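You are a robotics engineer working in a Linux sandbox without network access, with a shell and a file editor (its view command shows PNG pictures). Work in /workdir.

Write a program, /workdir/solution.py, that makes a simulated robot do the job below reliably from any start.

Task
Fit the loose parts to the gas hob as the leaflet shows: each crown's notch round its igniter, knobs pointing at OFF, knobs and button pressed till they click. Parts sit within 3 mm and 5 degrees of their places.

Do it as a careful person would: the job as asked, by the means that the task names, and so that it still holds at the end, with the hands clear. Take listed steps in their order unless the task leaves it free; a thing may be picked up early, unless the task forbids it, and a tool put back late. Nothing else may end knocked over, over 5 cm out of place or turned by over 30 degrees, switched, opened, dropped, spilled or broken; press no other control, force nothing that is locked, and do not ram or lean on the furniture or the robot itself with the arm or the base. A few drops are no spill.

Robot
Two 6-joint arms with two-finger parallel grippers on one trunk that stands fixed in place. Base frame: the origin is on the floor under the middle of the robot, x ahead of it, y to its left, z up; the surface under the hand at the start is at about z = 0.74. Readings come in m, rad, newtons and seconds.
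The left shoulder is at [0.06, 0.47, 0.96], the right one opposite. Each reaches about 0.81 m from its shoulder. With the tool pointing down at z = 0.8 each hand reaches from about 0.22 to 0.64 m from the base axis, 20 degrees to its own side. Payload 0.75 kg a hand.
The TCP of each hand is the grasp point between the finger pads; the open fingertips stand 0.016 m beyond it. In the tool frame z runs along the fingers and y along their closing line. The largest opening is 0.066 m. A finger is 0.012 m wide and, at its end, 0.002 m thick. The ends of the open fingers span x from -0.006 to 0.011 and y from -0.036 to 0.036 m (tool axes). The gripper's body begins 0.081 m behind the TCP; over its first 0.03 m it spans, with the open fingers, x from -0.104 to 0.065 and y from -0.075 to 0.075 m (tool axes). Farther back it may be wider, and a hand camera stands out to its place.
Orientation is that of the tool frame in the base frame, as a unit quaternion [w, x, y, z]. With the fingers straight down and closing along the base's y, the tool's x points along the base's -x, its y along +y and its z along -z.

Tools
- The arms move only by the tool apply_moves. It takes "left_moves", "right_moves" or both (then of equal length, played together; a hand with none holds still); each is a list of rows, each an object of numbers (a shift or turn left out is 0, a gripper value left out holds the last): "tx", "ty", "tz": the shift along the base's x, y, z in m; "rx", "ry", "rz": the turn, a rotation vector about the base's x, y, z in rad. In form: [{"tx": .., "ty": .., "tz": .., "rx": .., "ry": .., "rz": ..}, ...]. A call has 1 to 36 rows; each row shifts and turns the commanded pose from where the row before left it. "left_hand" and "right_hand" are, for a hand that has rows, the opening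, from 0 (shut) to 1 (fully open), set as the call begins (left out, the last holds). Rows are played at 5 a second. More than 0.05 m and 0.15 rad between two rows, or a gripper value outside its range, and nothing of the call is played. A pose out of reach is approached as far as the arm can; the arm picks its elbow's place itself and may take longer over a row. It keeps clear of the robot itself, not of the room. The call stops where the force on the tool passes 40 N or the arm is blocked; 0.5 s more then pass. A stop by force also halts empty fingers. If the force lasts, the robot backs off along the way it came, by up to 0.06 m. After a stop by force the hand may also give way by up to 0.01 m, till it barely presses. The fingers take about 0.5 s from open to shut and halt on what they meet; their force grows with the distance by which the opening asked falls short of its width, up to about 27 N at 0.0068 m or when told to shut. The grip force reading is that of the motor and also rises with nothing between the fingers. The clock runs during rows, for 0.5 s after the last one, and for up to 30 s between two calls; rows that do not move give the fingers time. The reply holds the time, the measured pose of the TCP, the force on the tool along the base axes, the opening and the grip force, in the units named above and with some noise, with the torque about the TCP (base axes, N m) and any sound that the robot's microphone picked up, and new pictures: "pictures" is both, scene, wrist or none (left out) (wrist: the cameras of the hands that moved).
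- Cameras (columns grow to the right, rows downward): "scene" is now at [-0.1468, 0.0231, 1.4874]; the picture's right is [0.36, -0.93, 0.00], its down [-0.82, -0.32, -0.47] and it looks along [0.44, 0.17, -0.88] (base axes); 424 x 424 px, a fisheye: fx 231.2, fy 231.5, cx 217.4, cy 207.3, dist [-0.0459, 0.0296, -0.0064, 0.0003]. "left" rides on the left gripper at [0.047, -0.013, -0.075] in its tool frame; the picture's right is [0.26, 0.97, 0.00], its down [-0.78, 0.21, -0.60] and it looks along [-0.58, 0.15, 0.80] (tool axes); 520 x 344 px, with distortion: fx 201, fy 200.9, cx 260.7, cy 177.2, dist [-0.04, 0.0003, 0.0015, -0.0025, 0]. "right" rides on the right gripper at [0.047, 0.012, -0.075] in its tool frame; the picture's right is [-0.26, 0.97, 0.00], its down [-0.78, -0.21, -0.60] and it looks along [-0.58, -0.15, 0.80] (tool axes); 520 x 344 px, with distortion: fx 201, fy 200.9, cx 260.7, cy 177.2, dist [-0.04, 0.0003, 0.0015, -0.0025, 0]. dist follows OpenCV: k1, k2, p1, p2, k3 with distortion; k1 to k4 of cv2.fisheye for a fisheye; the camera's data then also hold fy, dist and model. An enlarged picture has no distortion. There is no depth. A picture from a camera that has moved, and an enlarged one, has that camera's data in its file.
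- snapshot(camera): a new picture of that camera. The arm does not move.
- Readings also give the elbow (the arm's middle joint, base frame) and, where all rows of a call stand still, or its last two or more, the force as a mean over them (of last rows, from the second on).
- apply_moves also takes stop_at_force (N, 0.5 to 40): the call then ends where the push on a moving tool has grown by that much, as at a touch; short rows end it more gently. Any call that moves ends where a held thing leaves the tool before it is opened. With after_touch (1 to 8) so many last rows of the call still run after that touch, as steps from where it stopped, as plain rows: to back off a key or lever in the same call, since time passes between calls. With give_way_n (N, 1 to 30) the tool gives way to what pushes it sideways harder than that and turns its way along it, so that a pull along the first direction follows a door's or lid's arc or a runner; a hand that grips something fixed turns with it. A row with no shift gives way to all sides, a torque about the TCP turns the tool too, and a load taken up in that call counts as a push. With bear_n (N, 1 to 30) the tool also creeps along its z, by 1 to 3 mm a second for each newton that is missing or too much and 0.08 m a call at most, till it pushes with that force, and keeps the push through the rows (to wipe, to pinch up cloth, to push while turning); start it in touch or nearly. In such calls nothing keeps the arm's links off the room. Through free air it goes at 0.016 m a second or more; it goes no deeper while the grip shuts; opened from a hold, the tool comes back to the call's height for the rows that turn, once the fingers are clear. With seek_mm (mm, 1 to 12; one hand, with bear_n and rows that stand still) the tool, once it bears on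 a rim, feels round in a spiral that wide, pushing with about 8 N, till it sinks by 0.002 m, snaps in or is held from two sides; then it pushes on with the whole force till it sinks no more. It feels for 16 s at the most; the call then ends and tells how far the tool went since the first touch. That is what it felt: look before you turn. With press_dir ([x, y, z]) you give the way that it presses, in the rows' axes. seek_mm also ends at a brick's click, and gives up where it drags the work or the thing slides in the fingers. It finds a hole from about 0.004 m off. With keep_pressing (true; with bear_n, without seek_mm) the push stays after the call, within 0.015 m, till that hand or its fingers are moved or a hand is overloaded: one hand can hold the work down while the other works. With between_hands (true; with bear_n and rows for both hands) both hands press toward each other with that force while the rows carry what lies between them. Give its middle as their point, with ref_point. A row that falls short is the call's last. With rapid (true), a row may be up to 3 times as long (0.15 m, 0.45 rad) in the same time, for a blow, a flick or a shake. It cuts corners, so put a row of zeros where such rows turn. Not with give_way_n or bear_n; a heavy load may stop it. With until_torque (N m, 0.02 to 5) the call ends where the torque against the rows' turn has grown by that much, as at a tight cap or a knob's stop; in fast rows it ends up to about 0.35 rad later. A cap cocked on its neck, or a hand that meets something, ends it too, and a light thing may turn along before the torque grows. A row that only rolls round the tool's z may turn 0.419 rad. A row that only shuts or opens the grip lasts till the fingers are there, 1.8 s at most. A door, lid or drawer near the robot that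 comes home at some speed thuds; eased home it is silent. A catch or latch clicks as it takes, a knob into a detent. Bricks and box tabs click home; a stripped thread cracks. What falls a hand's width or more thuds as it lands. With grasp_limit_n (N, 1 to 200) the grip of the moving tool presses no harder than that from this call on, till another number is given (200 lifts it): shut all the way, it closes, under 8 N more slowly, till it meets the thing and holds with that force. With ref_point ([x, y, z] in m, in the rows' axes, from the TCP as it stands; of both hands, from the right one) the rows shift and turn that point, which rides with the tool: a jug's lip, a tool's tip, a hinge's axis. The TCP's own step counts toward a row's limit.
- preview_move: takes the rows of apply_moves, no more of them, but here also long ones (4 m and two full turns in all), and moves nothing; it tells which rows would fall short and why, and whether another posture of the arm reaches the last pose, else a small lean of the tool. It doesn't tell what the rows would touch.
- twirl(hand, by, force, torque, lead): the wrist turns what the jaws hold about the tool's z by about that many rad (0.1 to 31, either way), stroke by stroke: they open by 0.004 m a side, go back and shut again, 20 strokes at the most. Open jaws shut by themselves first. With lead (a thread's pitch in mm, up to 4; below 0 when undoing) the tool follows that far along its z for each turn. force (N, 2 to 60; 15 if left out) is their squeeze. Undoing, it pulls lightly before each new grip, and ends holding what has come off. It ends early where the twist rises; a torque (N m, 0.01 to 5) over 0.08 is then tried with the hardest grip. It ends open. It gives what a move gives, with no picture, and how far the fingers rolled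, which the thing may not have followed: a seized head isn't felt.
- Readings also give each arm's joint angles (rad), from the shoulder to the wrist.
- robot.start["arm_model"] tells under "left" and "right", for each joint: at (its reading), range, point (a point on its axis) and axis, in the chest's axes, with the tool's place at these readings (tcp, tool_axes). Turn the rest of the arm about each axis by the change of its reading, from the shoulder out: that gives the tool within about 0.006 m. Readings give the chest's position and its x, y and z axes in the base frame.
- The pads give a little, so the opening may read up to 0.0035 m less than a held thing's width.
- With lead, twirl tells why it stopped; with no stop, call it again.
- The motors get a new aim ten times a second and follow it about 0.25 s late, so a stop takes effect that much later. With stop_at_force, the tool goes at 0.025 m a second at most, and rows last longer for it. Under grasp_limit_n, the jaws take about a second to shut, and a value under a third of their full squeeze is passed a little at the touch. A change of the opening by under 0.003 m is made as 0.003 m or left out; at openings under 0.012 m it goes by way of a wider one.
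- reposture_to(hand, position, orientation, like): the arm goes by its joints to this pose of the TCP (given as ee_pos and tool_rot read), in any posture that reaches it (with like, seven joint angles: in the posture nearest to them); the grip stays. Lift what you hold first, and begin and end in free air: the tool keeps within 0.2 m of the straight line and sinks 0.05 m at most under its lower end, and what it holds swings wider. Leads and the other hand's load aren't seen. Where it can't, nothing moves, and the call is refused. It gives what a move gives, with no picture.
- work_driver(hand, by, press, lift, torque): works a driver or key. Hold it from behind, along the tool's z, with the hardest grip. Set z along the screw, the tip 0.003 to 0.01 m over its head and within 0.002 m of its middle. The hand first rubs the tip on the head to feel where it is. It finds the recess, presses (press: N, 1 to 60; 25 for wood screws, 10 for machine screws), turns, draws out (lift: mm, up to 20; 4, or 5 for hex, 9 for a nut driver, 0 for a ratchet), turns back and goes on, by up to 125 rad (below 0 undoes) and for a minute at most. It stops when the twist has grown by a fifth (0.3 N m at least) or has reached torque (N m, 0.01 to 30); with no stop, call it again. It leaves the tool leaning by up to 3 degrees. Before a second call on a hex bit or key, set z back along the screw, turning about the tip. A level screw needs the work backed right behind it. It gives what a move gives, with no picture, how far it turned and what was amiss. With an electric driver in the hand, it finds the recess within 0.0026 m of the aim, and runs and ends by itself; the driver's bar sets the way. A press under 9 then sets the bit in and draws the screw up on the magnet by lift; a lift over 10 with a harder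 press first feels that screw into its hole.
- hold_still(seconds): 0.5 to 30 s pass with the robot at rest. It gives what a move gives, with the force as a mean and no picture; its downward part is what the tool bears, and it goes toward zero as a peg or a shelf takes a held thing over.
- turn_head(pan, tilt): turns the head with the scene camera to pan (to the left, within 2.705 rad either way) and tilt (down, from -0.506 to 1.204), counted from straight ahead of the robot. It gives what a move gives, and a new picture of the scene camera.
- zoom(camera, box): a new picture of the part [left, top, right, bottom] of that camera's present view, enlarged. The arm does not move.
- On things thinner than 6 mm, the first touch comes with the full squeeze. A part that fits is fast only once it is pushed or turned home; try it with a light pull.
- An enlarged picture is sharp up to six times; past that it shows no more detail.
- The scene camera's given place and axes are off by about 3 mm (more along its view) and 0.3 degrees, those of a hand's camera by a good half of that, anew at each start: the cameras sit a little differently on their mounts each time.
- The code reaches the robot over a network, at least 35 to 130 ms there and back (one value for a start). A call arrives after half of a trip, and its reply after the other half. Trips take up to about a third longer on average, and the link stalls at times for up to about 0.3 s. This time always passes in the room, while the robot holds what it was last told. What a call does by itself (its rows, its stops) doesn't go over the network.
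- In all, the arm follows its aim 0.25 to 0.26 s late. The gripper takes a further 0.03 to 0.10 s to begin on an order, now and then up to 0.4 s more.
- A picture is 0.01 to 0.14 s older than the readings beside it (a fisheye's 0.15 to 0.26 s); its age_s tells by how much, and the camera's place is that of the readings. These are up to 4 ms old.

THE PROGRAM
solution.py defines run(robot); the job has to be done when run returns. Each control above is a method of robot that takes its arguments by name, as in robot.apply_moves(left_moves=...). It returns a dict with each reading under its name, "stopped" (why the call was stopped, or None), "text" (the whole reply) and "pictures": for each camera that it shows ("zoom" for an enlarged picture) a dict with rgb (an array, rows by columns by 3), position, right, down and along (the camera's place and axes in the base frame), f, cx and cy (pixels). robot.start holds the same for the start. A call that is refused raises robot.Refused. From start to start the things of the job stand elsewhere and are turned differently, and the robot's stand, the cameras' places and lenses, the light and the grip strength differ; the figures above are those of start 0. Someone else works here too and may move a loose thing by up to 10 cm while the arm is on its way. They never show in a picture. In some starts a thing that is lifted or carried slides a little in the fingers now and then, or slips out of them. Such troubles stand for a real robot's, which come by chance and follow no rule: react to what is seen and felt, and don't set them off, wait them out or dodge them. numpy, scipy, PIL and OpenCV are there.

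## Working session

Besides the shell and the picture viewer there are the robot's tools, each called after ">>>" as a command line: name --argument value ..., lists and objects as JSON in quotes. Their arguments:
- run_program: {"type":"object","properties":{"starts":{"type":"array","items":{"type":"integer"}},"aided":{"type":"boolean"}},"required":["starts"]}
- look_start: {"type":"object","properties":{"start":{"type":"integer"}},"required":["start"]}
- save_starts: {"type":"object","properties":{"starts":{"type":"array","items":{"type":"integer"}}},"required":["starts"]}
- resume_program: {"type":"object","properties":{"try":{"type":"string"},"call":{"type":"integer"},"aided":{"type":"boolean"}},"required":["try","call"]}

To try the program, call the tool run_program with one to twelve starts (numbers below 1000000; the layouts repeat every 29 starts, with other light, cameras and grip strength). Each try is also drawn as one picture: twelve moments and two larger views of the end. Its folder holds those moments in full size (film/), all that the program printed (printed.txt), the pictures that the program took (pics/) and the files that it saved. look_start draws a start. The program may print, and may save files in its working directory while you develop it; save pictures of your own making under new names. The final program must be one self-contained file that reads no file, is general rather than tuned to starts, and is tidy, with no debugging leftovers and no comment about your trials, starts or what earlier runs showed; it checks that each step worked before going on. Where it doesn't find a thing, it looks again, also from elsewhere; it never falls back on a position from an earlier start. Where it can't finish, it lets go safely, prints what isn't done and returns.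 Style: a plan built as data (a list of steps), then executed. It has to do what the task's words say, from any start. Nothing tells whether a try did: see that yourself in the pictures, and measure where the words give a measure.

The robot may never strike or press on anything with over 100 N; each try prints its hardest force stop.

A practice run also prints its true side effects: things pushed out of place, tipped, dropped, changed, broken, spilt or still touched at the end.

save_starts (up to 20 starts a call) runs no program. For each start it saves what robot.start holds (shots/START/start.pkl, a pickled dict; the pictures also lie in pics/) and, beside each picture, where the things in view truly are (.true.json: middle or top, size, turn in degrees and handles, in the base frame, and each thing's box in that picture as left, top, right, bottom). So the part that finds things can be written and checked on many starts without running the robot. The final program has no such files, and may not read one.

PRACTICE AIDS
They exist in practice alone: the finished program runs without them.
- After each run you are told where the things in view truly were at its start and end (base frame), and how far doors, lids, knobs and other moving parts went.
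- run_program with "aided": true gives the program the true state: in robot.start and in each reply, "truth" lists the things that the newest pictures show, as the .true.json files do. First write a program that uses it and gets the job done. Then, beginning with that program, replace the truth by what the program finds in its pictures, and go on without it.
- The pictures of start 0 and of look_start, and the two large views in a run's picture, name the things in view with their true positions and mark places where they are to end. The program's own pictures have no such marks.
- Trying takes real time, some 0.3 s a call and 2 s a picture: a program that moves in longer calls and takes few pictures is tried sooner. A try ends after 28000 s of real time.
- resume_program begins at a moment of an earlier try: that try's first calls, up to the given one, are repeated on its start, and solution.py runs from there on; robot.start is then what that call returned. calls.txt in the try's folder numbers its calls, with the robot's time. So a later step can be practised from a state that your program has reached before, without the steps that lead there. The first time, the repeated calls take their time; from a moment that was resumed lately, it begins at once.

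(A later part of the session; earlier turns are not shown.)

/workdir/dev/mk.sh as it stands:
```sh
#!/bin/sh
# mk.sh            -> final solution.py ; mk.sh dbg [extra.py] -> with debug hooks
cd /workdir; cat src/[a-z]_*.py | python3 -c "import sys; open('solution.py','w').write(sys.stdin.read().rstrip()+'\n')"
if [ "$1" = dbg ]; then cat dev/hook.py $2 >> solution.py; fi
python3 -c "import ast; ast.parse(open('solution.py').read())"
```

>>> run_program --starts '[174,175,176,177,178,179,180,181,182,183,184,185]'

```text
start 174: the program ran to its end; ended at 1277 s after 913 calls; force stops 0; side effects: none; picture: runs/050_start174/film.png
truly, at the start (base frame, m): medium burner crown middle [0.565, -0.045, 0.751], turned -83.0 degrees; medium burner cap middle [0.379, -0.324, 0.746], turned -61.0 degrees; pan support middle [0.342, 0.635, 0.763], turned -93.0 degrees; medium burner crown middle [0.296, -0.009, 0.751], turned -101.0 degrees; medium burner cap middle [0.594, -0.14, 0.746], turned -74.0 degrees; pan support middle [0.513, 0.645, 0.763], turned -98.0 degrees; small burner crown middle [0.455, -0.009, 0.751], turned -142.0 degrees; small burner cap middle [0.358, -0.126, 0.746], turned -170.0 degrees; pan support middle [0.456, 0.842, 0.763], turned 156.0 degrees; hob knob middle [0.274, -0.134, 0.752], turned -26.0 degrees; hob knob middle [0.331, -0.204, 0.752], turned 177.0 degrees; hob knob middle [0.524, -0.334, 0.752], turned 150.0 degrees; spark button cap middle [0.475, -0.154, 0.748], turned 39.0 degrees; gas hob middle [0.44, 0.3, 0.773], turned -90.0 degrees
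truly, at the end (base frame, m): medium burner crown middle [0.527, 0.165, 0.798], turned -90.0 degrees; medium burner cap middle [0.528, 0.444, 0.81], turned 41.0 degrees; pan support middle [0.351, 0.361, 0.809], turned -180.0 degrees; medium burner crown middle [0.528, 0.445, 0.798], turned -89.0 degrees; medium burner cap middle [0.526, 0.165, 0.81], turned 13.0 degrees; pan support middle [0.529, 0.164, 0.809], turned 180.0 degrees; small burner crown middle [0.351, 0.36, 0.798], turned -90.0 degrees; small burner cap middle [0.351, 0.36, 0.81], turned -112.0 degrees; pan support middle [0.527, 0.446, 0.809], turned 90.0 degrees; hob knob middle [0.302, 0.16, 0.801], turned -90.0 degrees; hob knob middle [0.302, 0.105, 0.801], turned -90.0 degrees; hob knob middle [0.302, 0.215, 0.801], turned -90.0 degrees; spark button cap middle [0.385, 0.105, 0.797], turned 69.0 degrees; gas hob middle [0.44, 0.3, 0.773], turned -90.0 degrees

start 175: the program ran to its end; ended at 1255 s after 838 calls; force stops 0; side effects: none; picture: runs/050_start175/film.png
truly, at the start (base frame, m): medium burner crown middle [0.521, -0.085, 0.751], turned -103.0 degrees; medium burner cap middle [0.446, -0.358, 0.746], turned -8.0 degrees; pan support middle [0.33, 0.611, 0.763], turned -71.0 degrees; medium burner crown middle [0.303, -0.095, 0.751], turned -159.0 degrees; medium burner cap middle [0.57, -0.255, 0.746], turned -98.0 degrees; pan support middle [0.603, 0.611, 0.763], turned -128.0 degrees; small burner crown middle [0.41, -0.093, 0.751], turned -89.0 degrees; small burner cap middle [0.661, -0.302, 0.746], turned 70.0 degrees; pan support middle [0.423, 0.816, 0.763], turned 93.0 degrees; hob knob middle [0.293, -0.192, 0.752], turned -31.0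 degrees; hob knob middle [0.404, -0.175, 0.752], turned 64.0 degrees; hob knob middle [0.485, -0.17, 0.752], turned 91.0 degrees; spark button cap middle [0.363, -0.227, 0.748], turned 14.0 degrees; gas hob middle [0.44, 0.25, 0.773], turned -90.0 degrees
truly, at the end (base frame, m): medium burner crown middle [0.527, 0.116, 0.798], turned -90.0 degrees; medium burner cap middle [0.53, 0.396, 0.81], turned 83.0 degrees; pan support middle [0.353, 0.31, 0.809], turned 180.0 degrees; medium burner crown middle [0.529, 0.395, 0.798], turned -90.0 degrees; medium burner cap middle [0.527, 0.116, 0.81], turned -22.0 degrees; pan support middle [0.527, 0.394, 0.809], turned -180.0 degrees; small burner crown middle [0.351, 0.311, 0.798], turned -90.0 degrees; small burner cap middle [0.351, 0.311, 0.81], turned 116.0 degrees; pan support middle [0.528, 0.114, 0.809], turned 0.0 degrees; hob knob middle [0.302, 0.11, 0.801], turned -91.0 degrees; hob knob middle [0.302, 0.165, 0.801], turned -89.0 degrees; hob knob middle [0.302, 0.055, 0.801], turned -92.0 degrees; spark button cap middle [0.385, 0.055, 0.797], turned -64.0 degrees; gas hob middle [0.44, 0.25, 0.773], turned -90.0 degrees

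start 176: the program ran to its end; ended at 1236 s after 881 calls; force stops 0; side effects: none; picture: runs/050_start176/film.png
truly, at the start (base frame, m): medium burner crown middle [0.517, 0.073, 0.751], turned 71.0 degrees; medium burner cap middle [0.682, -0.108, 0.746], turned -143.0 degrees; pan support middle [0.345, 0.773, 0.763], turned -96.0 degrees; medium burner crown middle [0.31, 0.054, 0.751], turned -150.0 degrees; medium burner cap middle [0.541, -0.077, 0.746], turned -131.0 degrees; pan support middle [0.582, 0.757, 0.763], turned -71.0 degrees; small burner crown middle [0.408, 0.032, 0.751], turned -92.0 degrees; small burner cap middle [0.422, -0.164, 0.746], turned 1.0 degrees; pan support middle [0.423, 0.948, 0.763], turned 179.0 degrees; hob knob middle [0.278, -0.118, 0.752], turned 172.0 degrees; hob knob middle [0.423, -0.231, 0.752], turned -169.0 degrees; hob knob middle [0.386, -0.071, 0.752], turned -7.0 degrees; spark button cap middle [0.29, -0.211, 0.748], turned -165.0 degrees; gas hob middle [0.44, 0.4, 0.773], turned -90.0 degrees
truly, at the end (base frame, m): medium burner crown middle [0.529, 0.264, 0.798], turned -90.0 degrees; medium burner cap middle [0.529, 0.264, 0.81], turned -67.0 degrees; pan support middle [0.529, 0.264, 0.809], turned 180.0 degrees; medium burner crown middle [0.527, 0.544, 0.798], turned -90.0 degrees; medium burner cap middle [0.528, 0.544, 0.81], turned -40.0 degrees; pan support middle [0.527, 0.546, 0.809], turned -90.0 degrees; small burner crown middle [0.352, 0.46, 0.798], turned -90.0 degrees; small burner cap middle [0.352, 0.459, 0.81], turned 61.0 degrees; pan support middle [0.352, 0.459, 0.809], turned 90.0 degrees; hob knob middle [0.302, 0.205, 0.801], turned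 -90.0 degrees; hob knob middle [0.302, 0.26, 0.801], turned -89.0 degrees; hob knob middle [0.302, 0.315, 0.801], turned -90.0 degrees; spark button cap middle [0.385, 0.205, 0.797], turned 46.0 degrees; gas hob middle [0.44, 0.4, 0.773], turned -90.0 degrees

start 177: the program ran to its end; ended at 1234 s after 818 calls; force stops 0; side effects: none; picture: runs/050_start177/film.png
truly, at the start (base frame, m): medium burner crown middle [0.592, 0.098, 0.751], turned 164.0 degrees; medium burner cap middle [0.404, -0.025, 0.746], turned -2.0 degrees; pan support middle [0.341, 0.758, 0.763], turned -91.0 degrees; medium burner crown middle [0.287, 0.088, 0.751], turned -146.0 degrees; medium burner cap middle [0.573, -0.08, 0.746], turned -176.0 degrees; pan support middle [0.627, 0.753, 0.763], turned -113.0 degrees; small burner crown middle [0.489, 0.066, 0.751], turned -95.0 degrees; small burner cap middle [0.324, -0.022, 0.746], turned -75.0 degrees; pan support middle [0.45, 0.979, 0.763], turned -172.0 degrees; hob knob middle [0.296, -0.131, 0.752], turned 44.0 degrees; hob knob middle [0.402, -0.131, 0.752], turned -125.0 degrees; hob knob middle [0.487, -0.017, 0.752], turned -145.0 degrees; spark button cap middle [0.52, -0.183, 0.748], turned 50.0 degrees; gas hob middle [0.44, 0.4, 0.773], turned -90.0 degrees; gas hob leaflet middle [0.765, 0.283, 0.873], turned -89.0 degrees
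truly, at the end (base frame, m): medium burner crown middle [0.528, 0.266, 0.798], turned -91.0 degrees; medium burner cap middle [0.526, 0.544, 0.81], turned -92.0 degrees; pan support middle [0.527, 0.266, 0.809], turned 180.0 degrees; medium burner crown middle [0.527, 0.545, 0.798], turned -90.0 degrees; medium burner cap middle [0.528, 0.267, 0.81], turned -132.0 degrees; pan support middle [0.529, 0.544, 0.809], turned 180.0 degrees; small burner crown middle [0.352, 0.46, 0.798], turned -90.0 degrees; small burner cap middle [0.351, 0.46, 0.81], turned -167.0 degrees; pan support middle [0.353, 0.461, 0.809], turned 180.0 degrees; hob knob middle [0.302, 0.315, 0.801], turned -90.0 degrees; hob knob middle [0.302, 0.26, 0.801], turned -90.0 degrees; hob knob middle [0.302, 0.205, 0.801], turned -91.0 degrees; spark button cap middle [0.385, 0.205, 0.797], turned 95.0 degrees; gas hob middle [0.44, 0.4, 0.773], turned -90.0 degrees

start 178: the program ran to its end; ended at 1298 s after 898 calls; force stops 0; side effects: none; picture: runs/050_start178/film.png
truly, at the start (base frame, m): medium burner crown middle [0.697, -0.176, 0.751], turned 15.0 degrees; medium burner cap middle [0.559, -0.311, 0.746], turned -43.0 degrees; pan support middle [0.387, 0.503, 0.763], turned -93.0 degrees; medium burner crown middle [0.456, -0.187, 0.751], turned -168.0 degrees; medium burner cap middle [0.701, -0.3, 0.746], turned -12.0 degrees; pan support middle [0.608, 0.503, 0.763], turned -113.0 degrees; small burner crown middle [0.556, -0.161, 0.751], turned -169.0 degrees; small burner cap middle [0.39, -0.455, 0.746], turned -4.0 degrees; pan support middle [0.57, 0.712, 0.763], turned -91.0 degrees; hob knob middle [0.358, -0.327, 0.752], turned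 -172.0 degrees; hob knob middle [0.367, -0.192, 0.752], turned -126.0 degrees; hob knob middle [0.468, -0.295, 0.752], turned -138.0 degrees; spark button cap middle [0.632, -0.403, 0.748], turned -131.0 degrees; gas hob middle [0.49, 0.15, 0.773], turned -90.0 degrees
truly, at the end (base frame, m): medium burner crown middle [0.579, 0.015, 0.798], turned -90.0 degrees; medium burner cap middle [0.578, 0.295, 0.81], turned 17.0 degrees; pan support middle [0.402, 0.209, 0.809], turned -180.0 degrees; medium burner crown middle [0.577, 0.295, 0.798], turned -90.0 degrees; medium burner cap middle [0.579, 0.015, 0.81], turned 49.0 degrees; pan support middle [0.577, 0.015, 0.809], turned -91.0 degrees; small burner crown middle [0.402, 0.21, 0.798], turned -90.0 degrees; small burner cap middle [0.401, 0.21, 0.81], turned -50.0 degrees; pan support middle [0.579, 0.294, 0.809], turned -180.0 degrees; hob knob middle [0.352, 0.065, 0.801], turned -88.0 degrees; hob knob middle [0.352, -0.045, 0.801], turned -89.0 degrees; hob knob middle [0.352, 0.01, 0.801], turned -89.0 degrees; spark button cap middle [0.435, -0.045, 0.797], turned -87.0 degrees

start 179: the program ran to its end; ended at 1167 s after 811 calls; force stops 0; side effects: none; picture: runs/050_start179/film.png
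truly, at the start (base frame, m): medium burner crown middle [0.592, 0.087, 0.751], turned -56.0 degrees; medium burner cap middle [0.419, -0.02, 0.746], turned -178.0 degrees; pan support middle [0.348, 0.756, 0.763], turned -88.0 degrees; medium burner crown middle [0.312, 0.091, 0.751], turned 48.0 degrees; medium burner cap middle [0.569, -0.124, 0.746], turned 92.0 degrees; pan support middle [0.542, 0.785, 0.763], turned -126.0 degrees; small burner crown middle [0.446, 0.065, 0.751], turned -74.0 degrees; small burner cap middle [0.479, -0.238, 0.746], turned 145.0 degrees; pan support middle [0.421, 1.001, 0.763], turned 119.0 degrees; hob knob middle [0.283, -0.131, 0.752], turned -130.0 degrees; hob knob middle [0.313, -0.201, 0.752], turned 104.0 degrees; hob knob middle [0.444, -0.16, 0.752], turned -81.0 degrees; spark button cap middle [0.313, -0.015, 0.748], turned 180.0 degrees; gas hob middle [0.44, 0.4, 0.773], turned -90.0 degrees
truly, at the end (base frame, m): medium burner crown middle [0.529, 0.264, 0.798], turned -90.0 degrees; medium burner cap middle [0.527, 0.545, 0.81], turned 47.0 degrees; pan support middle [0.529, 0.264, 0.809], turned 180.0 degrees; medium burner crown middle [0.527, 0.545, 0.798], turned -90.0 degrees; medium burner cap middle [0.529, 0.264, 0.81], turned 166.0 degrees; pan support middle [0.352, 0.459, 0.809], turned -180.0 degrees; small burner crown middle [0.352, 0.46, 0.798], turned -90.0 degrees; small burner cap middle [0.352, 0.46, 0.81], turned 84.0 degrees; pan support middle [0.528, 0.544, 0.809], turned 0.0 degrees; hob knob middle [0.302, 0.315, 0.801], turned -92.0 degrees; hob knob middle [0.302, 0.205, 0.801], turned -89.0 degrees; hob knob middle [0.302, 0.26, 0.801], turned -90.0 degrees; spark button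 cap middle [0.385, 0.205, 0.797], turned 169.0 degrees; gas hob middle [0.44, 0.4, 0.773], turned -90.0 degrees

start 180: the program ran to its end; ended at 1246 s after 893 calls; force stops 0; side effects: none; picture: runs/050_start180/film.png
truly, at the start (base frame, m): medium burner crown middle [0.67, 0.136, 0.751], turned -46.0 degrees; medium burner cap middle [0.587, -0.127, 0.746], turned 65.0 degrees; pan support middle [0.291, 0.744, 0.763], turned -94.0 degrees; medium burner crown middle [0.302, 0.067, 0.751], turned -2.0 degrees; medium burner cap middle [0.411, -0.053, 0.746], turned 10.0 degrees; pan support middle [0.541, 0.766, 0.763], turned -97.0 degrees; small burner crown middle [0.435, 0.073, 0.751], turned -152.0 degrees; small burner cap middle [0.234, -0.099, 0.746], turned 123.0 degrees; pan support middle [0.349, 0.915, 0.763], turned 174.0 degrees; hob knob middle [0.409, -0.196, 0.752], turned 30.0 degrees; hob knob middle [0.263, -0.008, 0.752], turned -90.0 degrees; hob knob middle [0.564, 0.016, 0.752], turned 128.0 degrees; spark button cap middle [0.25, -0.16, 0.748], turned 23.0 degrees; gas hob middle [0.39, 0.4, 0.773], turned -90.0 degrees
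truly, at the end (base frame, m): medium burner crown middle [0.477, 0.265, 0.798], turned -90.0 degrees; medium burner cap middle [0.476, 0.266, 0.81], turned 166.0 degrees; pan support middle [0.301, 0.461, 0.809], turned -180.0 degrees; medium burner crown middle [0.477, 0.544, 0.798], turned -90.0 degrees; medium burner cap middle [0.478, 0.544, 0.81], turned 147.0 degrees; pan support middle [0.478, 0.545, 0.809], turned -90.0 degrees; small burner crown middle [0.301, 0.46, 0.798], turned -90.0 degrees; small burner cap middle [0.301, 0.46, 0.81], turned 10.0 degrees; pan support middle [0.478, 0.264, 0.809], turned 90.0 degrees; hob knob middle [0.252, 0.26, 0.801], turned -90.0 degrees; hob knob middle [0.252, 0.315, 0.801], turned -89.0 degrees; hob knob middle [0.252, 0.205, 0.801], turned -90.0 degrees; spark button cap middle [0.335, 0.205, 0.797], turned -111.0 degrees; gas hob middle [0.39, 0.4, 0.773], turned -90.0 degrees

start 181: the program ran to its end; ended at 1459 s after 957 calls; force stops 0; side effects: none; picture: runs/050_start181/film.png
truly, at the start (base frame, m): medium burner crown middle [0.612, -0.088, 0.751], turned 161.0 degrees; medium burner cap middle [0.487, -0.209, 0.746], turned 95.0 degrees; pan support middle [0.386, 0.594, 0.763], turned -92.0 degrees; medium burner crown middle [0.324, -0.083, 0.751], turned 105.0 degrees; medium burner cap middle [0.336, -0.265, 0.746], turned 77.0 degrees; pan support middle [0.651, 0.63, 0.763], turned -120.0 degrees; small burner crown middle [0.447, -0.061, 0.751], turned -87.0 degrees; small burner cap middle [0.542, -0.343, 0.746], turned -10.0 degrees; pan support middle [0.428, 0.803, 0.763], turned -8.0 degrees; hob knob middle [0.389, -0.18, 0.752], turned 157.0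 degrees; hob knob middle [0.415, -0.255, 0.752], turned -120.0 degrees; hob knob middle [0.394, -0.383, 0.752], turned 36.0 degrees; spark button cap middle [0.593, -0.285, 0.748], turned -87.0 degrees; gas hob middle [0.49, 0.25, 0.773], turned -90.0 degrees
truly, at the end (base frame, m): medium burner crown middle [0.578, 0.115, 0.798], turned -91.0 degrees; medium burner cap middle [0.579, 0.395, 0.81], turned -101.0 degrees; pan support middle [0.403, 0.31, 0.809], turned 180.0 degrees; medium burner crown middle [0.579, 0.395, 0.798], turned -90.0 degrees; medium burner cap middle [0.579, 0.115, 0.81], turned 107.0 degrees; pan support middle [0.579, 0.114, 0.809], turned -180.0 degrees; small burner crown middle [0.401, 0.311, 0.798], turned -91.0 degrees; small burner cap middle [0.401, 0.311, 0.81], turned -70.0 degrees; pan support middle [0.578, 0.395, 0.809], turned -90.0 degrees; hob knob middle [0.352, 0.165, 0.801], turned -89.0 degrees; hob knob middle [0.352, 0.11, 0.801], turned -90.0 degrees; hob knob middle [0.352, 0.055, 0.801], turned -90.0 degrees; spark button cap middle [0.435, 0.055, 0.797], turned -86.0 degrees; gas hob middle [0.49, 0.25, 0.773], turned -90.0 degrees

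start 182: the program ran to its end; ended at 1316 s after 929 calls; force stops 0; side effects: none; picture: runs/050_start182/film.png
truly, at the start (base frame, m): medium burner crown middle [0.577, -0.031, 0.751], turned -36.0 degrees; medium burner cap middle [0.482, -0.131, 0.746], turned 178.0 degrees; pan support middle [0.369, 0.687, 0.763], turned 162.0 degrees; medium burner crown middle [0.361, -0.073, 0.751], turned 23.0 degrees; medium burner cap middle [0.617, -0.133, 0.746], turned 100.0 degrees; pan support middle [0.604, 0.656, 0.763], turned -108.0 degrees; small burner crown middle [0.468, -0.013, 0.751], turned -50.0 degrees; small burner cap middle [0.347, -0.311, 0.746], turned -120.0 degrees; pan support middle [0.541, 0.898, 0.763], turned -142.0 degrees; hob knob middle [0.344, -0.195, 0.752], turned -23.0 degrees; hob knob middle [0.5, -0.233, 0.752], turned -139.0 degrees; hob knob middle [0.633, -0.298, 0.752], turned -21.0 degrees; spark button cap middle [0.281, -0.139, 0.748], turned 179.0 degrees; gas hob middle [0.49, 0.3, 0.773], turned -90.0 degrees
truly, at the end (base frame, m): medium burner crown middle [0.579, 0.165, 0.798], turned -90.0 degrees; medium burner cap middle [0.577, 0.446, 0.81], turned -63.0 degrees; pan support middle [0.401, 0.361, 0.809], turned 90.0 degrees; medium burner crown middle [0.577, 0.446, 0.798], turned -90.0 degrees; medium burner cap middle [0.58, 0.165, 0.81], turned -154.0 degrees; pan support middle [0.579, 0.165, 0.809], turned 180.0 degrees; small burner crown middle [0.402, 0.36, 0.798], turned -91.0 degrees; small burner cap middle [0.402, 0.361, 0.81], turned -164.0 degrees; pan support middle [0.579, 0.446, 0.809], turned 180.0 degrees; hob knob middle [0.352, 0.16, 0.801], turned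 -90.0 degrees; hob knob middle [0.352, 0.215, 0.801], turned -90.0 degrees; hob knob middle [0.352, 0.105, 0.801], turned -91.0 degrees; spark button cap middle [0.435, 0.105, 0.797], turned -165.0 degrees; gas hob middle [0.49, 0.3, 0.773], turned -90.0 degrees

start 183: the program ran to its end; ended at 1234 s after 854 calls; force stops 0; side effects: none; picture: runs/050_start183/film.png
truly, at the start (base frame, m): medium burner crown middle [0.532, 0.031, 0.751], turned -5.0 degrees; medium burner cap middle [0.286, -0.206, 0.746], turned -32.0 degrees; pan support middle [0.348, 0.725, 0.763], turned -88.0 degrees; medium burner crown middle [0.299, 0.055, 0.751], turned 178.0 degrees; medium burner cap middle [0.549, -0.209, 0.746], turned 112.0 degrees; pan support middle [0.561, 0.704, 0.763], turned -84.0 degrees; small burner crown middle [0.43, 0.023, 0.751], turned -97.0 degrees; small burner cap middle [0.457, -0.066, 0.746], turned -170.0 degrees; pan support middle [0.483, 0.9, 0.763], turned -88.0 degrees; hob knob middle [0.267, -0.041, 0.752], turned -98.0 degrees; hob knob middle [0.326, -0.045, 0.752], turned 94.0 degrees; hob knob middle [0.396, -0.176, 0.752], turned -111.0 degrees; spark button cap middle [0.607, -0.071, 0.748], turned -56.0 degrees; gas hob middle [0.44, 0.35, 0.773], turned -90.0 degrees
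truly, at the end (base frame, m): medium burner crown middle [0.527, 0.216, 0.798], turned -89.0 degrees; medium burner cap middle [0.528, 0.494, 0.81], turned -95.0 degrees; pan support middle [0.528, 0.214, 0.809], turned -179.0 degrees; medium burner crown middle [0.528, 0.494, 0.798], turned -90.0 degrees; medium burner cap middle [0.527, 0.216, 0.81], turned -118.0 degrees; pan support middle [0.353, 0.409, 0.809], turned -180.0 degrees; small burner crown middle [0.351, 0.41, 0.798], turned -90.0 degrees; small burner cap middle [0.351, 0.409, 0.81], turned -109.0 degrees; pan support middle [0.528, 0.496, 0.809], turned -90.0 degrees; hob knob middle [0.302, 0.265, 0.801], turned -89.0 degrees; hob knob middle [0.302, 0.21, 0.801], turned -90.0 degrees; hob knob middle [0.302, 0.155, 0.801], turned -90.0 degrees; spark button cap middle [0.385, 0.155, 0.797], turned 34.0 degrees; gas hob middle [0.44, 0.35, 0.773], turned -90.0 degrees

start 184: the program ran to its end; ended at 1314 s after 894 calls; force stops 0; side effects: none; picture: runs/050_start184/film.png
truly, at the start (base frame, m): medium burner crown middle [0.556, -0.071, 0.751], turned -65.0 degrees; medium burner cap middle [0.67, -0.208, 0.746], turned -118.0 degrees; pan support middle [0.34, 0.617, 0.763], turned -107.0 degrees; medium burner crown middle [0.301, -0.087, 0.751], turned -86.0 degrees; medium burner cap middle [0.466, -0.256, 0.746], turned -96.0 degrees; pan support middle [0.686, 0.585, 0.763], turned -83.0 degrees; small burner crown middle [0.45, -0.082, 0.751], turned -167.0 degrees; small burner cap middle [0.652, -0.35, 0.746], turned -69.0 degrees; pan support middle [0.51, 0.814, 0.763], turned 1.0 degrees; hob knob middle [0.347, -0.339, 0.752], turned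 102.0 degrees; hob knob middle [0.289, -0.178, 0.752], turned -147.0 degrees; hob knob middle [0.423, -0.173, 0.752], turned 78.0 degrees; spark button cap middle [0.24, -0.268, 0.748], turned -10.0 degrees; gas hob middle [0.44, 0.25, 0.773], turned -90.0 degrees
truly, at the end (base frame, m): medium burner crown middle [0.528, 0.115, 0.798], turned -91.0 degrees; medium burner cap middle [0.528, 0.115, 0.81], turned -72.0 degrees; pan support middle [0.353, 0.31, 0.809], turned -180.0 degrees; medium burner crown middle [0.527, 0.395, 0.798], turned -90.0 degrees; medium burner cap middle [0.528, 0.394, 0.81], turned 54.0 degrees; pan support middle [0.529, 0.394, 0.809], turned -90.0 degrees; small burner crown middle [0.352, 0.31, 0.798], turned -89.0 degrees; small burner cap middle [0.353, 0.309, 0.81], turned 48.0 degrees; pan support middle [0.528, 0.116, 0.809], turned -90.0 degrees; hob knob middle [0.302, 0.11, 0.801], turned -90.0 degrees; hob knob middle [0.302, 0.055, 0.801], turned -89.0 degrees; hob knob middle [0.302, 0.165, 0.801], turned -89.0 degrees; spark button cap middle [0.385, 0.055, 0.797], turned -111.0 degrees; gas hob middle [0.44, 0.25, 0.773], turned -90.0 degrees

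start 185: the program ran to its end; ended at 1869 s after 1062 calls; force stops 0; side effects: none; picture: runs/050_start185/film.png
truly, at the start (base frame, m): medium burner crown middle [0.616, 0.102, 0.751], turned 174.0 degrees; medium burner cap middle [0.386, -0.2, 0.746], turned -30.0 degrees; pan support middle [0.362, 0.788, 0.763], turned -110.0 degrees; medium burner crown middle [0.309, 0.034, 0.751], turned -149.0 degrees; medium burner cap middle [0.572, -0.092, 0.746], turned 145.0 degrees; pan support middle [0.684, 0.854, 0.763], turned -159.0 degrees; small burner crown middle [0.423, 0.025, 0.751], turned -121.0 degrees; small burner cap middle [0.469, -0.066, 0.746], turned -129.0 degrees; pan support middle [0.379, 1.002, 0.763], turned 175.0 degrees; hob knob middle [0.285, -0.182, 0.752], turned 105.0 degrees; hob knob middle [0.28, -0.059, 0.752], turned -123.0 degrees; hob knob middle [0.566, -0.204, 0.752], turned 124.0 degrees; gas hob middle [0.44, 0.4, 0.773], turned -90.0 degrees
truly, at the end (base frame, m): medium burner crown middle [0.528, 0.266, 0.798], turned -90.0 degrees; medium burner cap middle [0.527, 0.545, 0.81], turned -30.0 degrees; pan support middle [0.528, 0.265, 0.809], turned -180.0 degrees; medium burner crown middle [0.528, 0.545, 0.798], turned -90.0 degrees; medium burner cap middle [0.528, 0.265, 0.81], turned -140.0 degrees; pan support middle [0.68, 0.916, 0.763], turned -157.0 degrees; small burner crown middle [0.351, 0.46, 0.798], turned -91.0 degrees; small burner cap middle [0.351, 0.46, 0.81], turned -22.0 degrees; pan support middle [0.351, 0.46, 0.809], turned -90.0 degrees; hob knob middle [0.302, 0.26, 0.801], turned -89.0 degrees; hob knob middle [0.302, 0.315, 0.801], turned -92.0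 degrees; hob knob middle [0.302, 0.205, 0.801], turned -89.0 degrees; spark button cap middle [0.385, 0.205, 0.797], turned -137.0 degrees; gas hob middle [0.44, 0.4, 0.773], turned -90.0 degrees
Not done: rear left pan support (no pan support was found that a hand can get at)
```

```bash
cd /workdir; ls runs/050_start185 runs/050_start185/film; cat runs/050_start185/printed.txt; ls runs/050_start185/pics | grep -E "scene" | grep png | tr '\n' ' '; grep -n turn_head runs/050_start185/calls.txt | cut -d: -f2 | cut -d' ' -f1 | tr '\n' ' '
```

```text
runs/050_start185:
calls.txt
film
film.png
pics
printed.txt
solution.py

runs/050_start185/film:
00_0s.png
01_58s.png
02_101s.png
03_206s.png
04_293s.png
05_462s.png
06_639s.png
07_933s.png
08_1095s.png
09_1348s.png
10_1577s.png
11_1869s.png
Not done: rear left pan support (no pan support was found that a hand can get at)
000_scene.png 004_scene.png 3 
```

View /workdir/runs/050_start185/film.png

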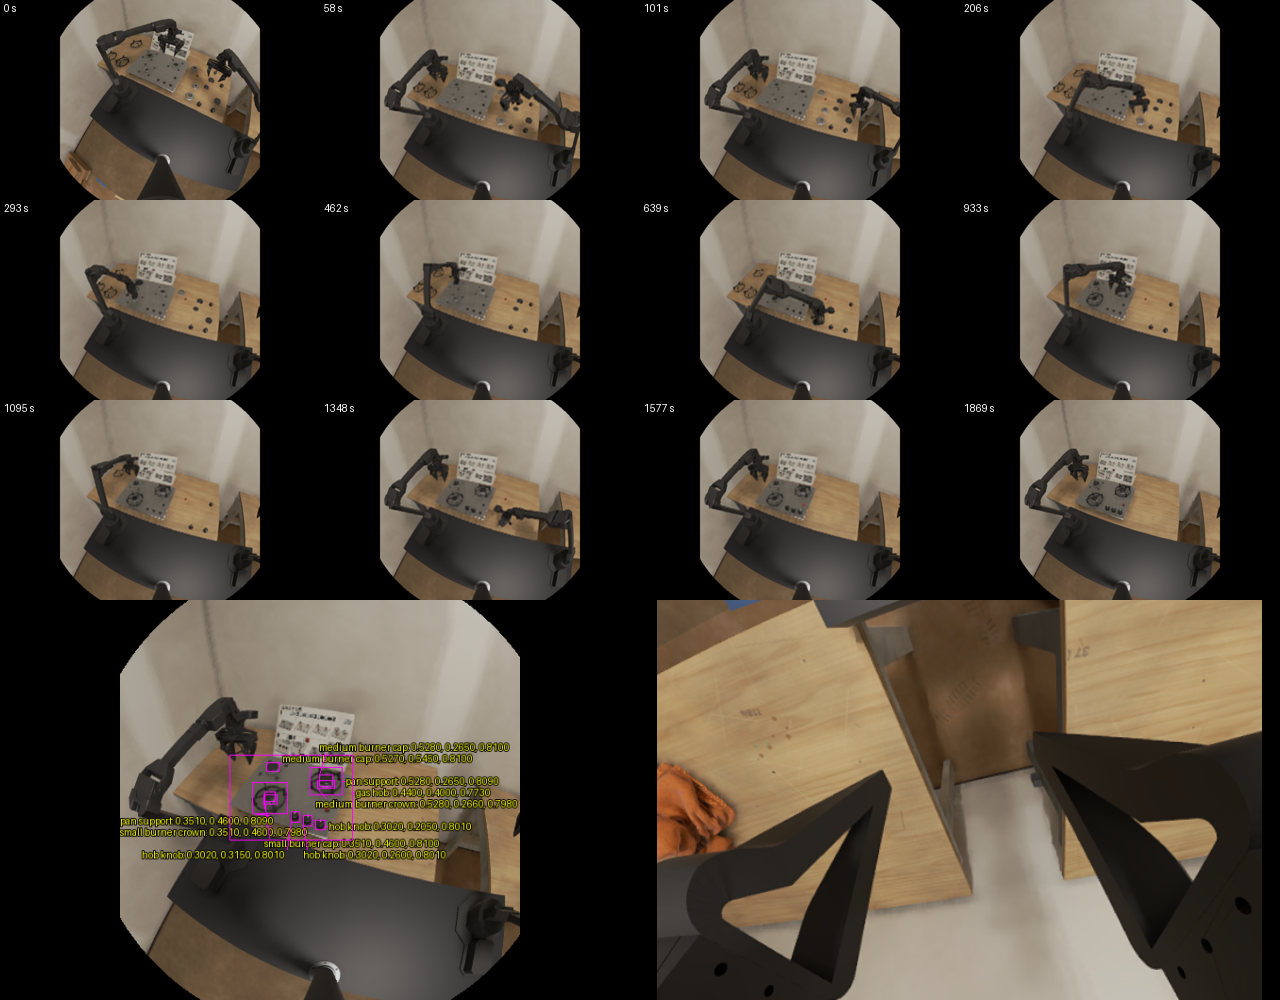

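```bash
cd /workdir; cp solution.py final_v1.py.txt; mv final_v1.py.txt dev/; sh dev/mk.sh dbg; sed -n 1,150p src/i_room.py
```

```text
# --------------------------------------------------------------- the room

STAND_FRONT, STAND_TOP = 0.185, 0.83      # the plate that the arms stand on
TABLE_FRONT = 0.212
LEAFLET_HALF, LEAFLET_RUN, LEAFLET_HEIGHT = mm(210, 150, 265)
MAP_CORNER, MAP_CELLS, CELL = np.array([-0.1, -1.0]), (600, 1200), 2 * MM
# Grades of clearance: sideways and upward.
SIDE_ROOM, HEAD_ROOM = mm(2, 5, 10, 20), mm(1, 3, 7, 14)
STRAY_HEIGHT = 28 * MM                    # the widest clearance also passes over small parts that have been moved


def square(centre, half):
    return centre + half * np.array([[0, 0, 0], [1, 1, 0], [1, -1, 0], [-1, 1, 0], [-1, -1, 0]])


def find_leaflet(picture, hob):
    """The middle of the foot of the card that leans behind the hob, and how well the picture matches it."""
    corners = np.array([[x, side * LEAFLET_HALF, z] for x, side, z in
                        [(0, 1, 0), (LEAFLET_RUN, 1, LEAFLET_HEIGHT), (LEAFLET_RUN, -1, LEAFLET_HEIGHT), (0, -1, 0)]])
    shape = Shape()
    for start, end in zip(corners, np.roll(corners, -1, axis=0)):
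        shape.line(start, end, unit((start + end) / 2 - corners.mean(axis=0)), step=8 * MM)
    behind = hob @ pose([HOB_HALF[0] + 0.07, 0, -HOB_HEIGHT])
    doubt = np.diag(np.square(np.r_[mm(30, 80, 1), 0.2 * DEG, 0.2 * DEG, 5 * DEG]))
    fit = fit_shape([picture], shape, *picture.expect(behind, doubt), keep=16)
    return upright(picture.camera @ fit.place, TABLE), fit.matched


@dataclass
class Room:
    hob: np.ndarray
    leaflet: np.ndarray
    parts: list = field(default_factory=list)

    def floor(self, point):
        """The height of the table or of the hob's plate under a point."""
        local = carry(inverse(self.hob), point)
        half = HOB_HALF - OVERHANG * (local[..., 2:] < -HOB_HEIGHT / 2)
        return TABLE + HOB_HEIGHT * np.all(np.abs(local[..., :2]) < half, axis=-1)

    def plate_near(self, point):
        """The block of the plate round a point, in the hob's frame."""
        corners = carry(inverse(self.hob), point) * [1, 1, 0] + box((-60, 60), (-60, 60), (-3, 0))
        return np.c_[np.clip(corners[:, :2], -HOB_HALF, HOB_HALF), corners[:, 2]]

    def perches(self, point, reach):
        """The planes in which a part within reach of a point may perch on something or lean against the plate."""
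        for level in np.unique(self.floor(square(point, reach))):
            yield from (pose([*point[:2], level + rise]) for rise in mm(4, 18))
            yield from (pose([*point[:2], level + 15 * MM], about_z(yaw) @ about_y(slope))
                        for yaw in np.arange(6) * 60 * DEG for slope in (20 * DEG, 40 * DEG))
        near = carry(inverse(self.hob), point)[:2]
        for axis, side, slope in itertools.product((0, 1), (1, -1), np.array([20, 35, 50, 65, 80]) * DEG):
            edge = np.clip(near, -HOB_HALF, HOB_HALF)
            edge[axis] = side * HOB_HALF[axis]
            if norm(edge - near) < reach:
                yield self.hob @ pose([*edge, 0], turn(side * slope * np.cross(UP, np.eye(3)[axis])))

    def outward(self, point):
        """The direction in which the plate's nearest edge faces, and how far inside that edge the point lies."""
        local = carry(inverse(self.hob), point)[:2]
        axis = np.argmin(HOB_HALF - np.abs(local))
        return self.hob[:3, axis] * np.sign(local[axis]), HOB_HALF[axis] - abs(local[axis])

    def is_off_seats(self, place):
        return norm(carry(inverse(self.hob), place[:3, 3])[:2] - np.array(hob_posts())[:, :2]).min() > 12 * MM

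    def stands(self, place):
        """Whether a part at this place stands flat on the table or on the bare plate."""
        level = lean(place) < 4 * DEG and abs(place[2, 3] - self.floor(place[:3, 3])) < 4.5 * MM
        return level and self.is_off_seats(place)

    def way_out(self, part):
        """The shift that takes a part on the table out from under the plate's rim."""
        outward, depth = self.outward(part.top)
        under = part.top[2] < self.hob[2, 3] - 3 * MM and lean(part.place) < 15 * DEG
        return outward * max(depth + part.kind.radius + 2 * MM, 0) * under

    def admits(self, part):
        """Whether a part can lie where it seems to: borne by something, and not where another part is."""
        def doubles(other):
            shift = part.place[:3, 3] - other.place[:3, 3]
            apart = norm(shift[:2]) / (part.kind.radius + other.kind.radius)
            if self.stands(part.place) and self.stands(other.place):
                return apart < 0.7 and abs(shift[2]) < HOB_HEIGHT / 2
            return type(other.kind.proper) is type(part.kind.proper) and apart < 0.3

        corners = np.vstack(part.kind.blocks)
        borne = Terrain(self, without=part).depths(part.place, corners, 0).max() > -7 * MM
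        lowest = carry(part.place, corners)[:, 2].min()
        sunk = lowest < self.floor(part.place[:3, 3]) - 8 * MM and lean(part.place) < 8 * DEG
        bare_burner = part.kind is not part.kind.proper and not self.is_off_seats(part.place)
        taken = any(doubles(other) for other in self.parts if other is not part)
        return part.place[0, 3] > TABLE_FRONT and borne and not (sunk or bare_burner or taken)


class Terrain:
    """The heights of everything that a hand has to keep clear of."""

    def __init__(self, room, without=None):
        heights = np.full(MAP_CELLS, TABLE, np.float32)
        corners = np.c_[HOB_HALF * [[1, 1], [-1, 1], [-1, -1], [1, -1]], np.zeros(4)]
        cv2.fillConvexPoly(heights, np.int32(self.cells(carry(room.hob, corners))[:, ::-1]), room.hob[2, 3])
        posts = [(room.hob, post) for post in hob_posts()]
        posts += [(p.place, post) for p in room.parts if p is not without for post in p.kind.posts]
        tops = [(carry(place, [x, y, height]) + radius * np.sin(lean(place)) * UP, radius)
                for place, (x, y, radius, height) in posts]
        for top, radius in sorted(tops, key=lambda item: item[0][2]):
            cv2.circle(heights, tuple(int(c) for c in self.cells(top)[::-1]), round(radius / CELL), top[2], -1)
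        x, y = (MAP_CORNER[k] + CELL * np.arange(MAP_CELLS[k]) for k in (0, 1))
        plane = carry(inverse(room.leaflet), np.stack(np.broadcast_arrays(x[:, None], y, TABLE), axis=-1))
        ramp = np.clip((plane[..., 0] + 6 * MM) / LEAFLET_RUN, 0, 1.05) * LEAFLET_HEIGHT
        heights = np.maximum(heights, np.float32(TABLE + ramp * (np.abs(plane[..., 1]) < LEAFLET_HALF + 6 * MM)))
        heights[x < STAND_FRONT] = STAND_TOP
        sizes = 2 * np.rint(SIDE_ROOM / CELL).astype(int) + 1
        self.heights = np.array([cv2.dilate(heights, cv2.getStructuringElement(cv2.MORPH_ELLIPSE, (n, n))) + up
                                 for n, up in zip(sizes, HEAD_ROOM)])
        self.heights[-1] = np.maximum(self.heights[-1], TABLE + STRAY_HEIGHT)

    @staticmethod
    def cells(points):
        return np.clip(np.rint((points[..., :2] - MAP_CORNER) / CELL).astype(int), 0, np.array(MAP_CELLS) - 1)

    def depths(self, places, points, grades):
        """How deep points, carried by each of the places, lie in the clearance of these grades."""
        points = points @ np.swapaxes(places[..., :3, :3], -1, -2) + places[..., None, :3, 3]
        cells = self.cells(points)
        return self.heights[grades, cells[..., 0], cells[..., 1]] - points[..., 2]


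# --------------------------------------------------------- choosing grasps

RELAY_COST, AWKWARD_COST, HIGHEST_COST = 1.5, 14, 30
DRAG = 50 * MM
SAG_MARGIN = np.array([0, 0.1, 0, 0, 0, 0])   # the arm's weight takes the shoulder right up to its limit
SIGHT = unit(np.array([-0.3, 0.0, 1.0]))      # a line of sight past the fingers, in the tool's axes


@dataclass
class Leg:
    """One pick and place: the arm, its grasp in the part's frame, and where the part goes."""
    arm: Arm
    part: Part
    grasp: np.ndarray
    goal: np.ndarray
    final: bool
    cost: float
    result: Part = None       # of a toppled part: how it comes to rest
```

```bash
cd /workdir; sed -n 204,313p src/i_room.py; cat src/k_move.py
```

```text
def choose_leg(arms, room, part, seat, misses=(), direct=True):
    """The first leg of the cheapest way to the seat, straight there or by way of a free spot.

    Misses are the arms and tool poses with which the part wasn't got.
    """
    kind, terrain = part.kind, Terrain(room, without=part)
    turns, any_turn = kind.turns(), kind.period < 2 * np.pi
    picks, seats, legs = {}, {}, []
    for arm in arms:
        picks[arm] = grasp_costs(arm, kind, part.place, terrain, kind.approach)
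        for tool in [tool for other, tool in misses if other is arm and norm(gap(tool, part.place)[:3]) < 0.08]:
            picks[arm] += np.exp(2 * (np.sum((part.place @ kind.grasps * tool)[..., :3, :3], axis=(2, 3)) - 3))
        cost = 2 * grasp_costs(arm, kind, seat, terrain, kind.release)
        seats[arm] = np.broadcast_to(cost.min(axis=0), cost.shape) if any_turn else cost
        total = picks[arm] + seats[arm] + (0 if direct else np.inf)
        k, tilt = np.unravel_index(np.argmin(total), total.shape)
        goal = turned(seat, turns[np.argmin(cost[:, tilt])] - turns[k] if any_turn else 0.0)
        legs.append(Leg(arm, part, kind.grasps[k, tilt], goal, True, total[k, tilt]))
    if min(leg.cost for leg in legs) > RELAY_COST + 0.5:
        strain = min(picks[arm].min() for arm in arms)      # an awkward grasp should carry only a short way
        shared = free_spots(room, kind, terrain, [arm.kinematics.shoulder for arm in arms])[:40]
        between = free_spots(room, kind, terrain, [part.place[:3, 3], seat[:3, 3]])[:40:4]
        for place in [*shared, *between, *free_spots(room, kind, terrain, [part.place[:3, 3]])[:90:9]]:
            detour = RELAY_COST + 0.5 * strain * norm(gap(part.place, place)[:3])
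            there = {arm: by_turn(grasp_costs(arm, kind, place, terrain, kind.approach)) for arm in arms}
            onward = np.min([(there[arm] + seats[arm]).min(axis=(1, 2)) for arm in arms], axis=0)
            for arm in arms:
                total = there[arm] + picks[arm] + onward[:, None, None] + detour
                total += whirl_costs(arm, kind, part.place, place)
                i, k, tilt = np.unravel_index(np.argmin(total), total.shape)
                legs.append(Leg(arm, part, kind.grasps[k, tilt], turned(place, turns[i]), False, total[i, k, tilt]))
    return min(legs, key=lambda leg: leg.cost)


def choose_tipping(arms, room, part):
    """The leg that tips a toppled part into its next stance, or first lays it where this is easier."""
    kind, terrain, legs = part.kind, Terrain(room, without=part), []
    spots = free_spots(room, kind, terrain, [part.place[:3, 3]])[::3]
    places = np.array([turned(place, yaw) for place in spots for yaw in np.arange(12) * 30 * DEG])
    away = norm(places[:, None, :3, 3] - part.place[:3, 3])

    def costs_at(goals, grasps):
        return {arm: np.stack([hand_costs(arm, goals @ grasp, terrain, kind.release) for grasp in grasps], axis=1)
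                for arm in arms}

    tips, lays = costs_at(places @ kind.tipped, kind.grasps[0]), costs_at(places, kind.grasps[0])
    if kind.next_stance is not kind.proper:
        again = costs_at(places, kind.next_stance.grasps[0, :1])
        tips = {arm: tips[arm] + again[arm] for arm in arms}
    onward = np.min([(lays[arm] + tips[arm].min(axis=0)).min(axis=1, keepdims=True) for arm in arms], axis=0)
    for arm in arms:
        picks = grasp_costs(arm, kind, part.place, terrain, kind.approach)
        for stance, goals, costs in ((kind.next_stance, places @ kind.tipped, tips[arm]),
                                     (kind, places, lays[arm] + RELAY_COST + onward)):
            total = costs + picks.min(axis=0) + away
            i, tilt = np.unravel_index(np.argmin(total), total.shape)
            k = np.argmin(picks[:, tilt])
            result = Part(stance, places[i], turn_known=not stance.period)
            goal = turned(goals[i], -kind.turns()[k])
            legs.append(Leg(arm, part, kind.grasps[k, tilt], goal, False, total[i, tilt], result))
    return min(legs, key=lambda leg: leg.cost)


def choose_drag(arms, room, part):
    """The leg that drags a round part nearer or into the open, by its near side as far as the pads still hold it."""
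    terrain, legs = Terrain(room, without=part), []
    for arm, swing in itertools.product(arms, np.arange(-5, 6) * 15 * DEG):
        way = about_z(swing) @ arm.inward(part.place)
        yaw = np.arctan2(-way[1], -way[0])
        blocked = terrain.depths(shifted(part.place, DRAG * way), np.vstack(part.kind.blocks), 0).max() > 5 * MM
        for tilt, share in itertools.product(np.array([24, 32, 40, 44, 47, 50]) * DEG, np.linspace(0, 1, 7)):
            hold = carry(part.place, part.kind.hold * UP) + way * share * (7 * MM + 0.12 * part.kind.width)
            start, end = (pose(hold + length * way, tool_rotation(yaw, slant)) @ pose(-PAD)
                          for length, slant in ((0, tilt), (DRAG, tilt - 10 * DEG)))
            cost = hand_costs(arm, np.array([start, end]), terrain, part.kind.approach).max()
            grasp = inverse(part.place) @ start
            legs.append(Leg(arm, part, grasp, end @ inverse(grasp), False, cost + 3 * share + abs(swing) + 8 * blocked))
    return min(legs, key=lambda leg: leg.cost)


def choose_grasp(arms, room, part, places, opening):
    """The arm and the grasp that do best at all of these places of a part."""
    terrain = Terrain(room, without=part)
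    costs = np.array([sum(grasp_costs(arm, part.kind, place, terrain, opening) for place in places) for arm in arms])
    which, k, tilt = np.unravel_index(np.argmin(costs), costs.shape)
    return Leg(arms[which], part, part.kind.grasps[k, tilt], places[-1], True, costs.min())


def viewpoints(arm, terrain, point, distance, facing):
    """Costs and tool poses from which the camera sees a point from this far, each from a new side.

    The best one lies in the direction facing from it.
    """
    rotations = np.array([tool_rotation(yaw, tilt) for yaw in np.arange(24) * 15 * DEG for tilt in TILTS])
    sights = rotations @ SIGHT
    eyes = point - distance * sights
    tools = np.array([pose(eye - rotation @ arm.mount[:3, 3], rotation) for eye, rotation in zip(eyes, rotations)])
    cost = posture_costs(arm, tools) + 0.1 * np.abs(arm.joints_for(tools)[0][:, 5])
    cost += 1.5 * np.arccos(np.clip(-sights @ facing, -1, 1))
    cost[terrain.depths(tools, hand_points(WIDEST)[0], 3).max(axis=-1) > -0.01] = np.inf
    views = []
    while len(views) < 3 and np.isfinite(cost.min()):
        best = np.argmin(cost)
        views.append((cost[best], tools[best]))
        cost[norm(rotations[:, :, 0] - rotations[best, :, 0]) < 0.9] = np.inf
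    return views


# ---------------------------------------------------------- getting about

LEAST_REACH = 15 * MM     # an arm that is stretched farther on its way reads forces that aren't there
HIGHEST_LIFT = 0.1        # what stands higher than this over a way has to be gone round


@dataclass
class Hold:
    arm: Arm
    part: Part
    grip: np.ndarray          # the part's place in the tool's frame


class Mover:
    """Moves one arm at a time over the table, while the other one waits high up."""

    def __init__(self, robot):
        self.link = Link(robot)
        self.arms = [Arm(self.link, name) for name in ("left", "right")]
        self.out = list(self.arms)
        self.room = None
        self.held = None

    def route(self, arm, goal, opening, margin):
        """A short way to a pose that spares the arm's reach, as low over everything as is safe."""
        points, part = hand_points(opening)[0], None
        if self.held:
            part = self.held.part
            points = np.vstack([points, carry(self.held.grip, np.vstack(part.kind.blocks))])
        terrain, routes = self.room and Terrain(self.room, without=part), []
        for bow in mm(0, 40, 100, 180, 280):
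            tools = arm.arc(goal, bow)
            lift = terrain.depths(tools, points, 3).max(axis=-1) + margin if terrain else np.zeros(len(tools))
            needed = ndimage.maximum_filter1d(tools[:, 2, 3] + np.minimum(lift, HIGHEST_LIFT), 3)
            ridge = np.minimum(np.maximum.accumulate(needed), np.maximum.accumulate(needed[::-1])[::-1])
            tools[:, 2, 3] = np.maximum(tools[:, 2, 3], ridge)
            joints, reach = arm.joints_for(tools)
            tools[:, :3, 3] += arm.inward(tools) * np.maximum(LEAST_REACH - reach, 0)[:, None]
            cost = norm(np.diff(tools[:, :3, 3], axis=0)).sum() + 0.04 * np.exp(-reach / LEAST_REACH).sum()
            whirl = np.maximum(np.abs(np.diff(joints, axis=0)) - 0.4, 0).sum()
            routes.append((cost + 0.1 * whirl + 20 * np.maximum(lift - HIGHEST_LIFT, 0).sum(), [*tools, goal]))
        return min(routes, key=lambda route: route[0])[1]

    def cross(self, arm, goal, opening=None):
        """Moves to a pose; after a stop, by a higher way."""
        for margin in mm(6, 25, 45):
            route = self.route(arm, goal, max(arm.opening, opening or 0), margin)
            stopped = arm.follow(route, opening=opening)["stopped"]
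            arm.untangle()
            miss = gap(arm.tool, goal)
            if not stopped and norm(miss[:3]) < 40 * MM and norm(miss[3:]) < 20 * DEG:
                return
        raise Trouble(f"the {arm.name} arm didn't get through")

    def park(self, but=None):
        for arm in [arm for arm in self.out if arm is not but]:
            self.cross(arm, arm.home)
            self.out.remove(arm)

    def travel(self, arm, goal, opening=None):
        self.park(but=arm)
        self.out = [arm]
        self.cross(arm, goal, opening)

    def views(self, point, distance, count, facing=UP):
        """Brings a hand's camera to one good place after another for seeing a point, and yields its arm."""
        terrain = Terrain(self.room)
        views = [(cost + 0.3 * (arm not in self.out), arm, tool)
                 for arm in self.arms for cost, tool in viewpoints(arm, terrain, point, distance, facing)]
        for _, arm, tool in sorted(views, key=lambda view: view[0])[:count]:
            self.travel(arm, tool, WIDEST)
            yield arm
```

>>> run_program --starts '[185]'

```text
start 185: the program ran to its end; ended at 1363 s after 927 calls; force stops 4, the hardest at 40 N; side effects: none; picture: runs/051_start185/film.png
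truly, at the start (base frame, m): medium burner crown middle [0.616, 0.102, 0.751], turned 174.0 degrees; medium burner cap middle [0.386, -0.2, 0.746], turned -30.0 degrees; pan support middle [0.362, 0.788, 0.763], turned -110.0 degrees; medium burner crown middle [0.309, 0.034, 0.751], turned -149.0 degrees; medium burner cap middle [0.572, -0.092, 0.746], turned 145.0 degrees; pan support middle [0.684, 0.854, 0.763], turned -159.0 degrees; small burner crown middle [0.423, 0.025, 0.751], turned -121.0 degrees; small burner cap middle [0.469, -0.066, 0.746], turned -129.0 degrees; pan support middle [0.379, 1.002, 0.763], turned 175.0 degrees; hob knob middle [0.285, -0.182, 0.752], turned 105.0 degrees; hob knob middle [0.28, -0.059, 0.752], turned -123.0 degrees; hob knob middle [0.566, -0.204, 0.752], turned 124.0 degrees; gas hob middle [0.44, 0.4, 0.773], turned -90.0 degrees
truly, at the end (base frame, m): medium burner crown middle [0.528, 0.265, 0.798], turned -90.0 degrees; medium burner cap middle [0.527, 0.545, 0.81], turned -14.0 degrees; pan support middle [0.529, 0.265, 0.809], turned -180.0 degrees; medium burner crown middle [0.527, 0.545, 0.798], turned -90.0 degrees; medium burner cap middle [0.529, 0.265, 0.81], turned -141.0 degrees; pan support middle [0.529, 0.544, 0.809], turned 90.0 degrees; small burner crown middle [0.352, 0.46, 0.798], turned -90.0 degrees; small burner cap middle [0.352, 0.46, 0.81], turned -10.0 degrees; pan support middle [0.352, 0.459, 0.809], turned -90.0 degrees; hob knob middle [0.302, 0.26, 0.801], turned -90.0 degrees; hob knob middle [0.302, 0.315, 0.801], turned -90.0 degrees; hob knob middle [0.302, 0.205, 0.801], turned -92.0 degrees; spark button cap middle [0.385, 0.205, 0.797], turned -131.0 degrees; gas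 hob middle [0.44, 0.4, 0.773], turned -90.0 degrees
```

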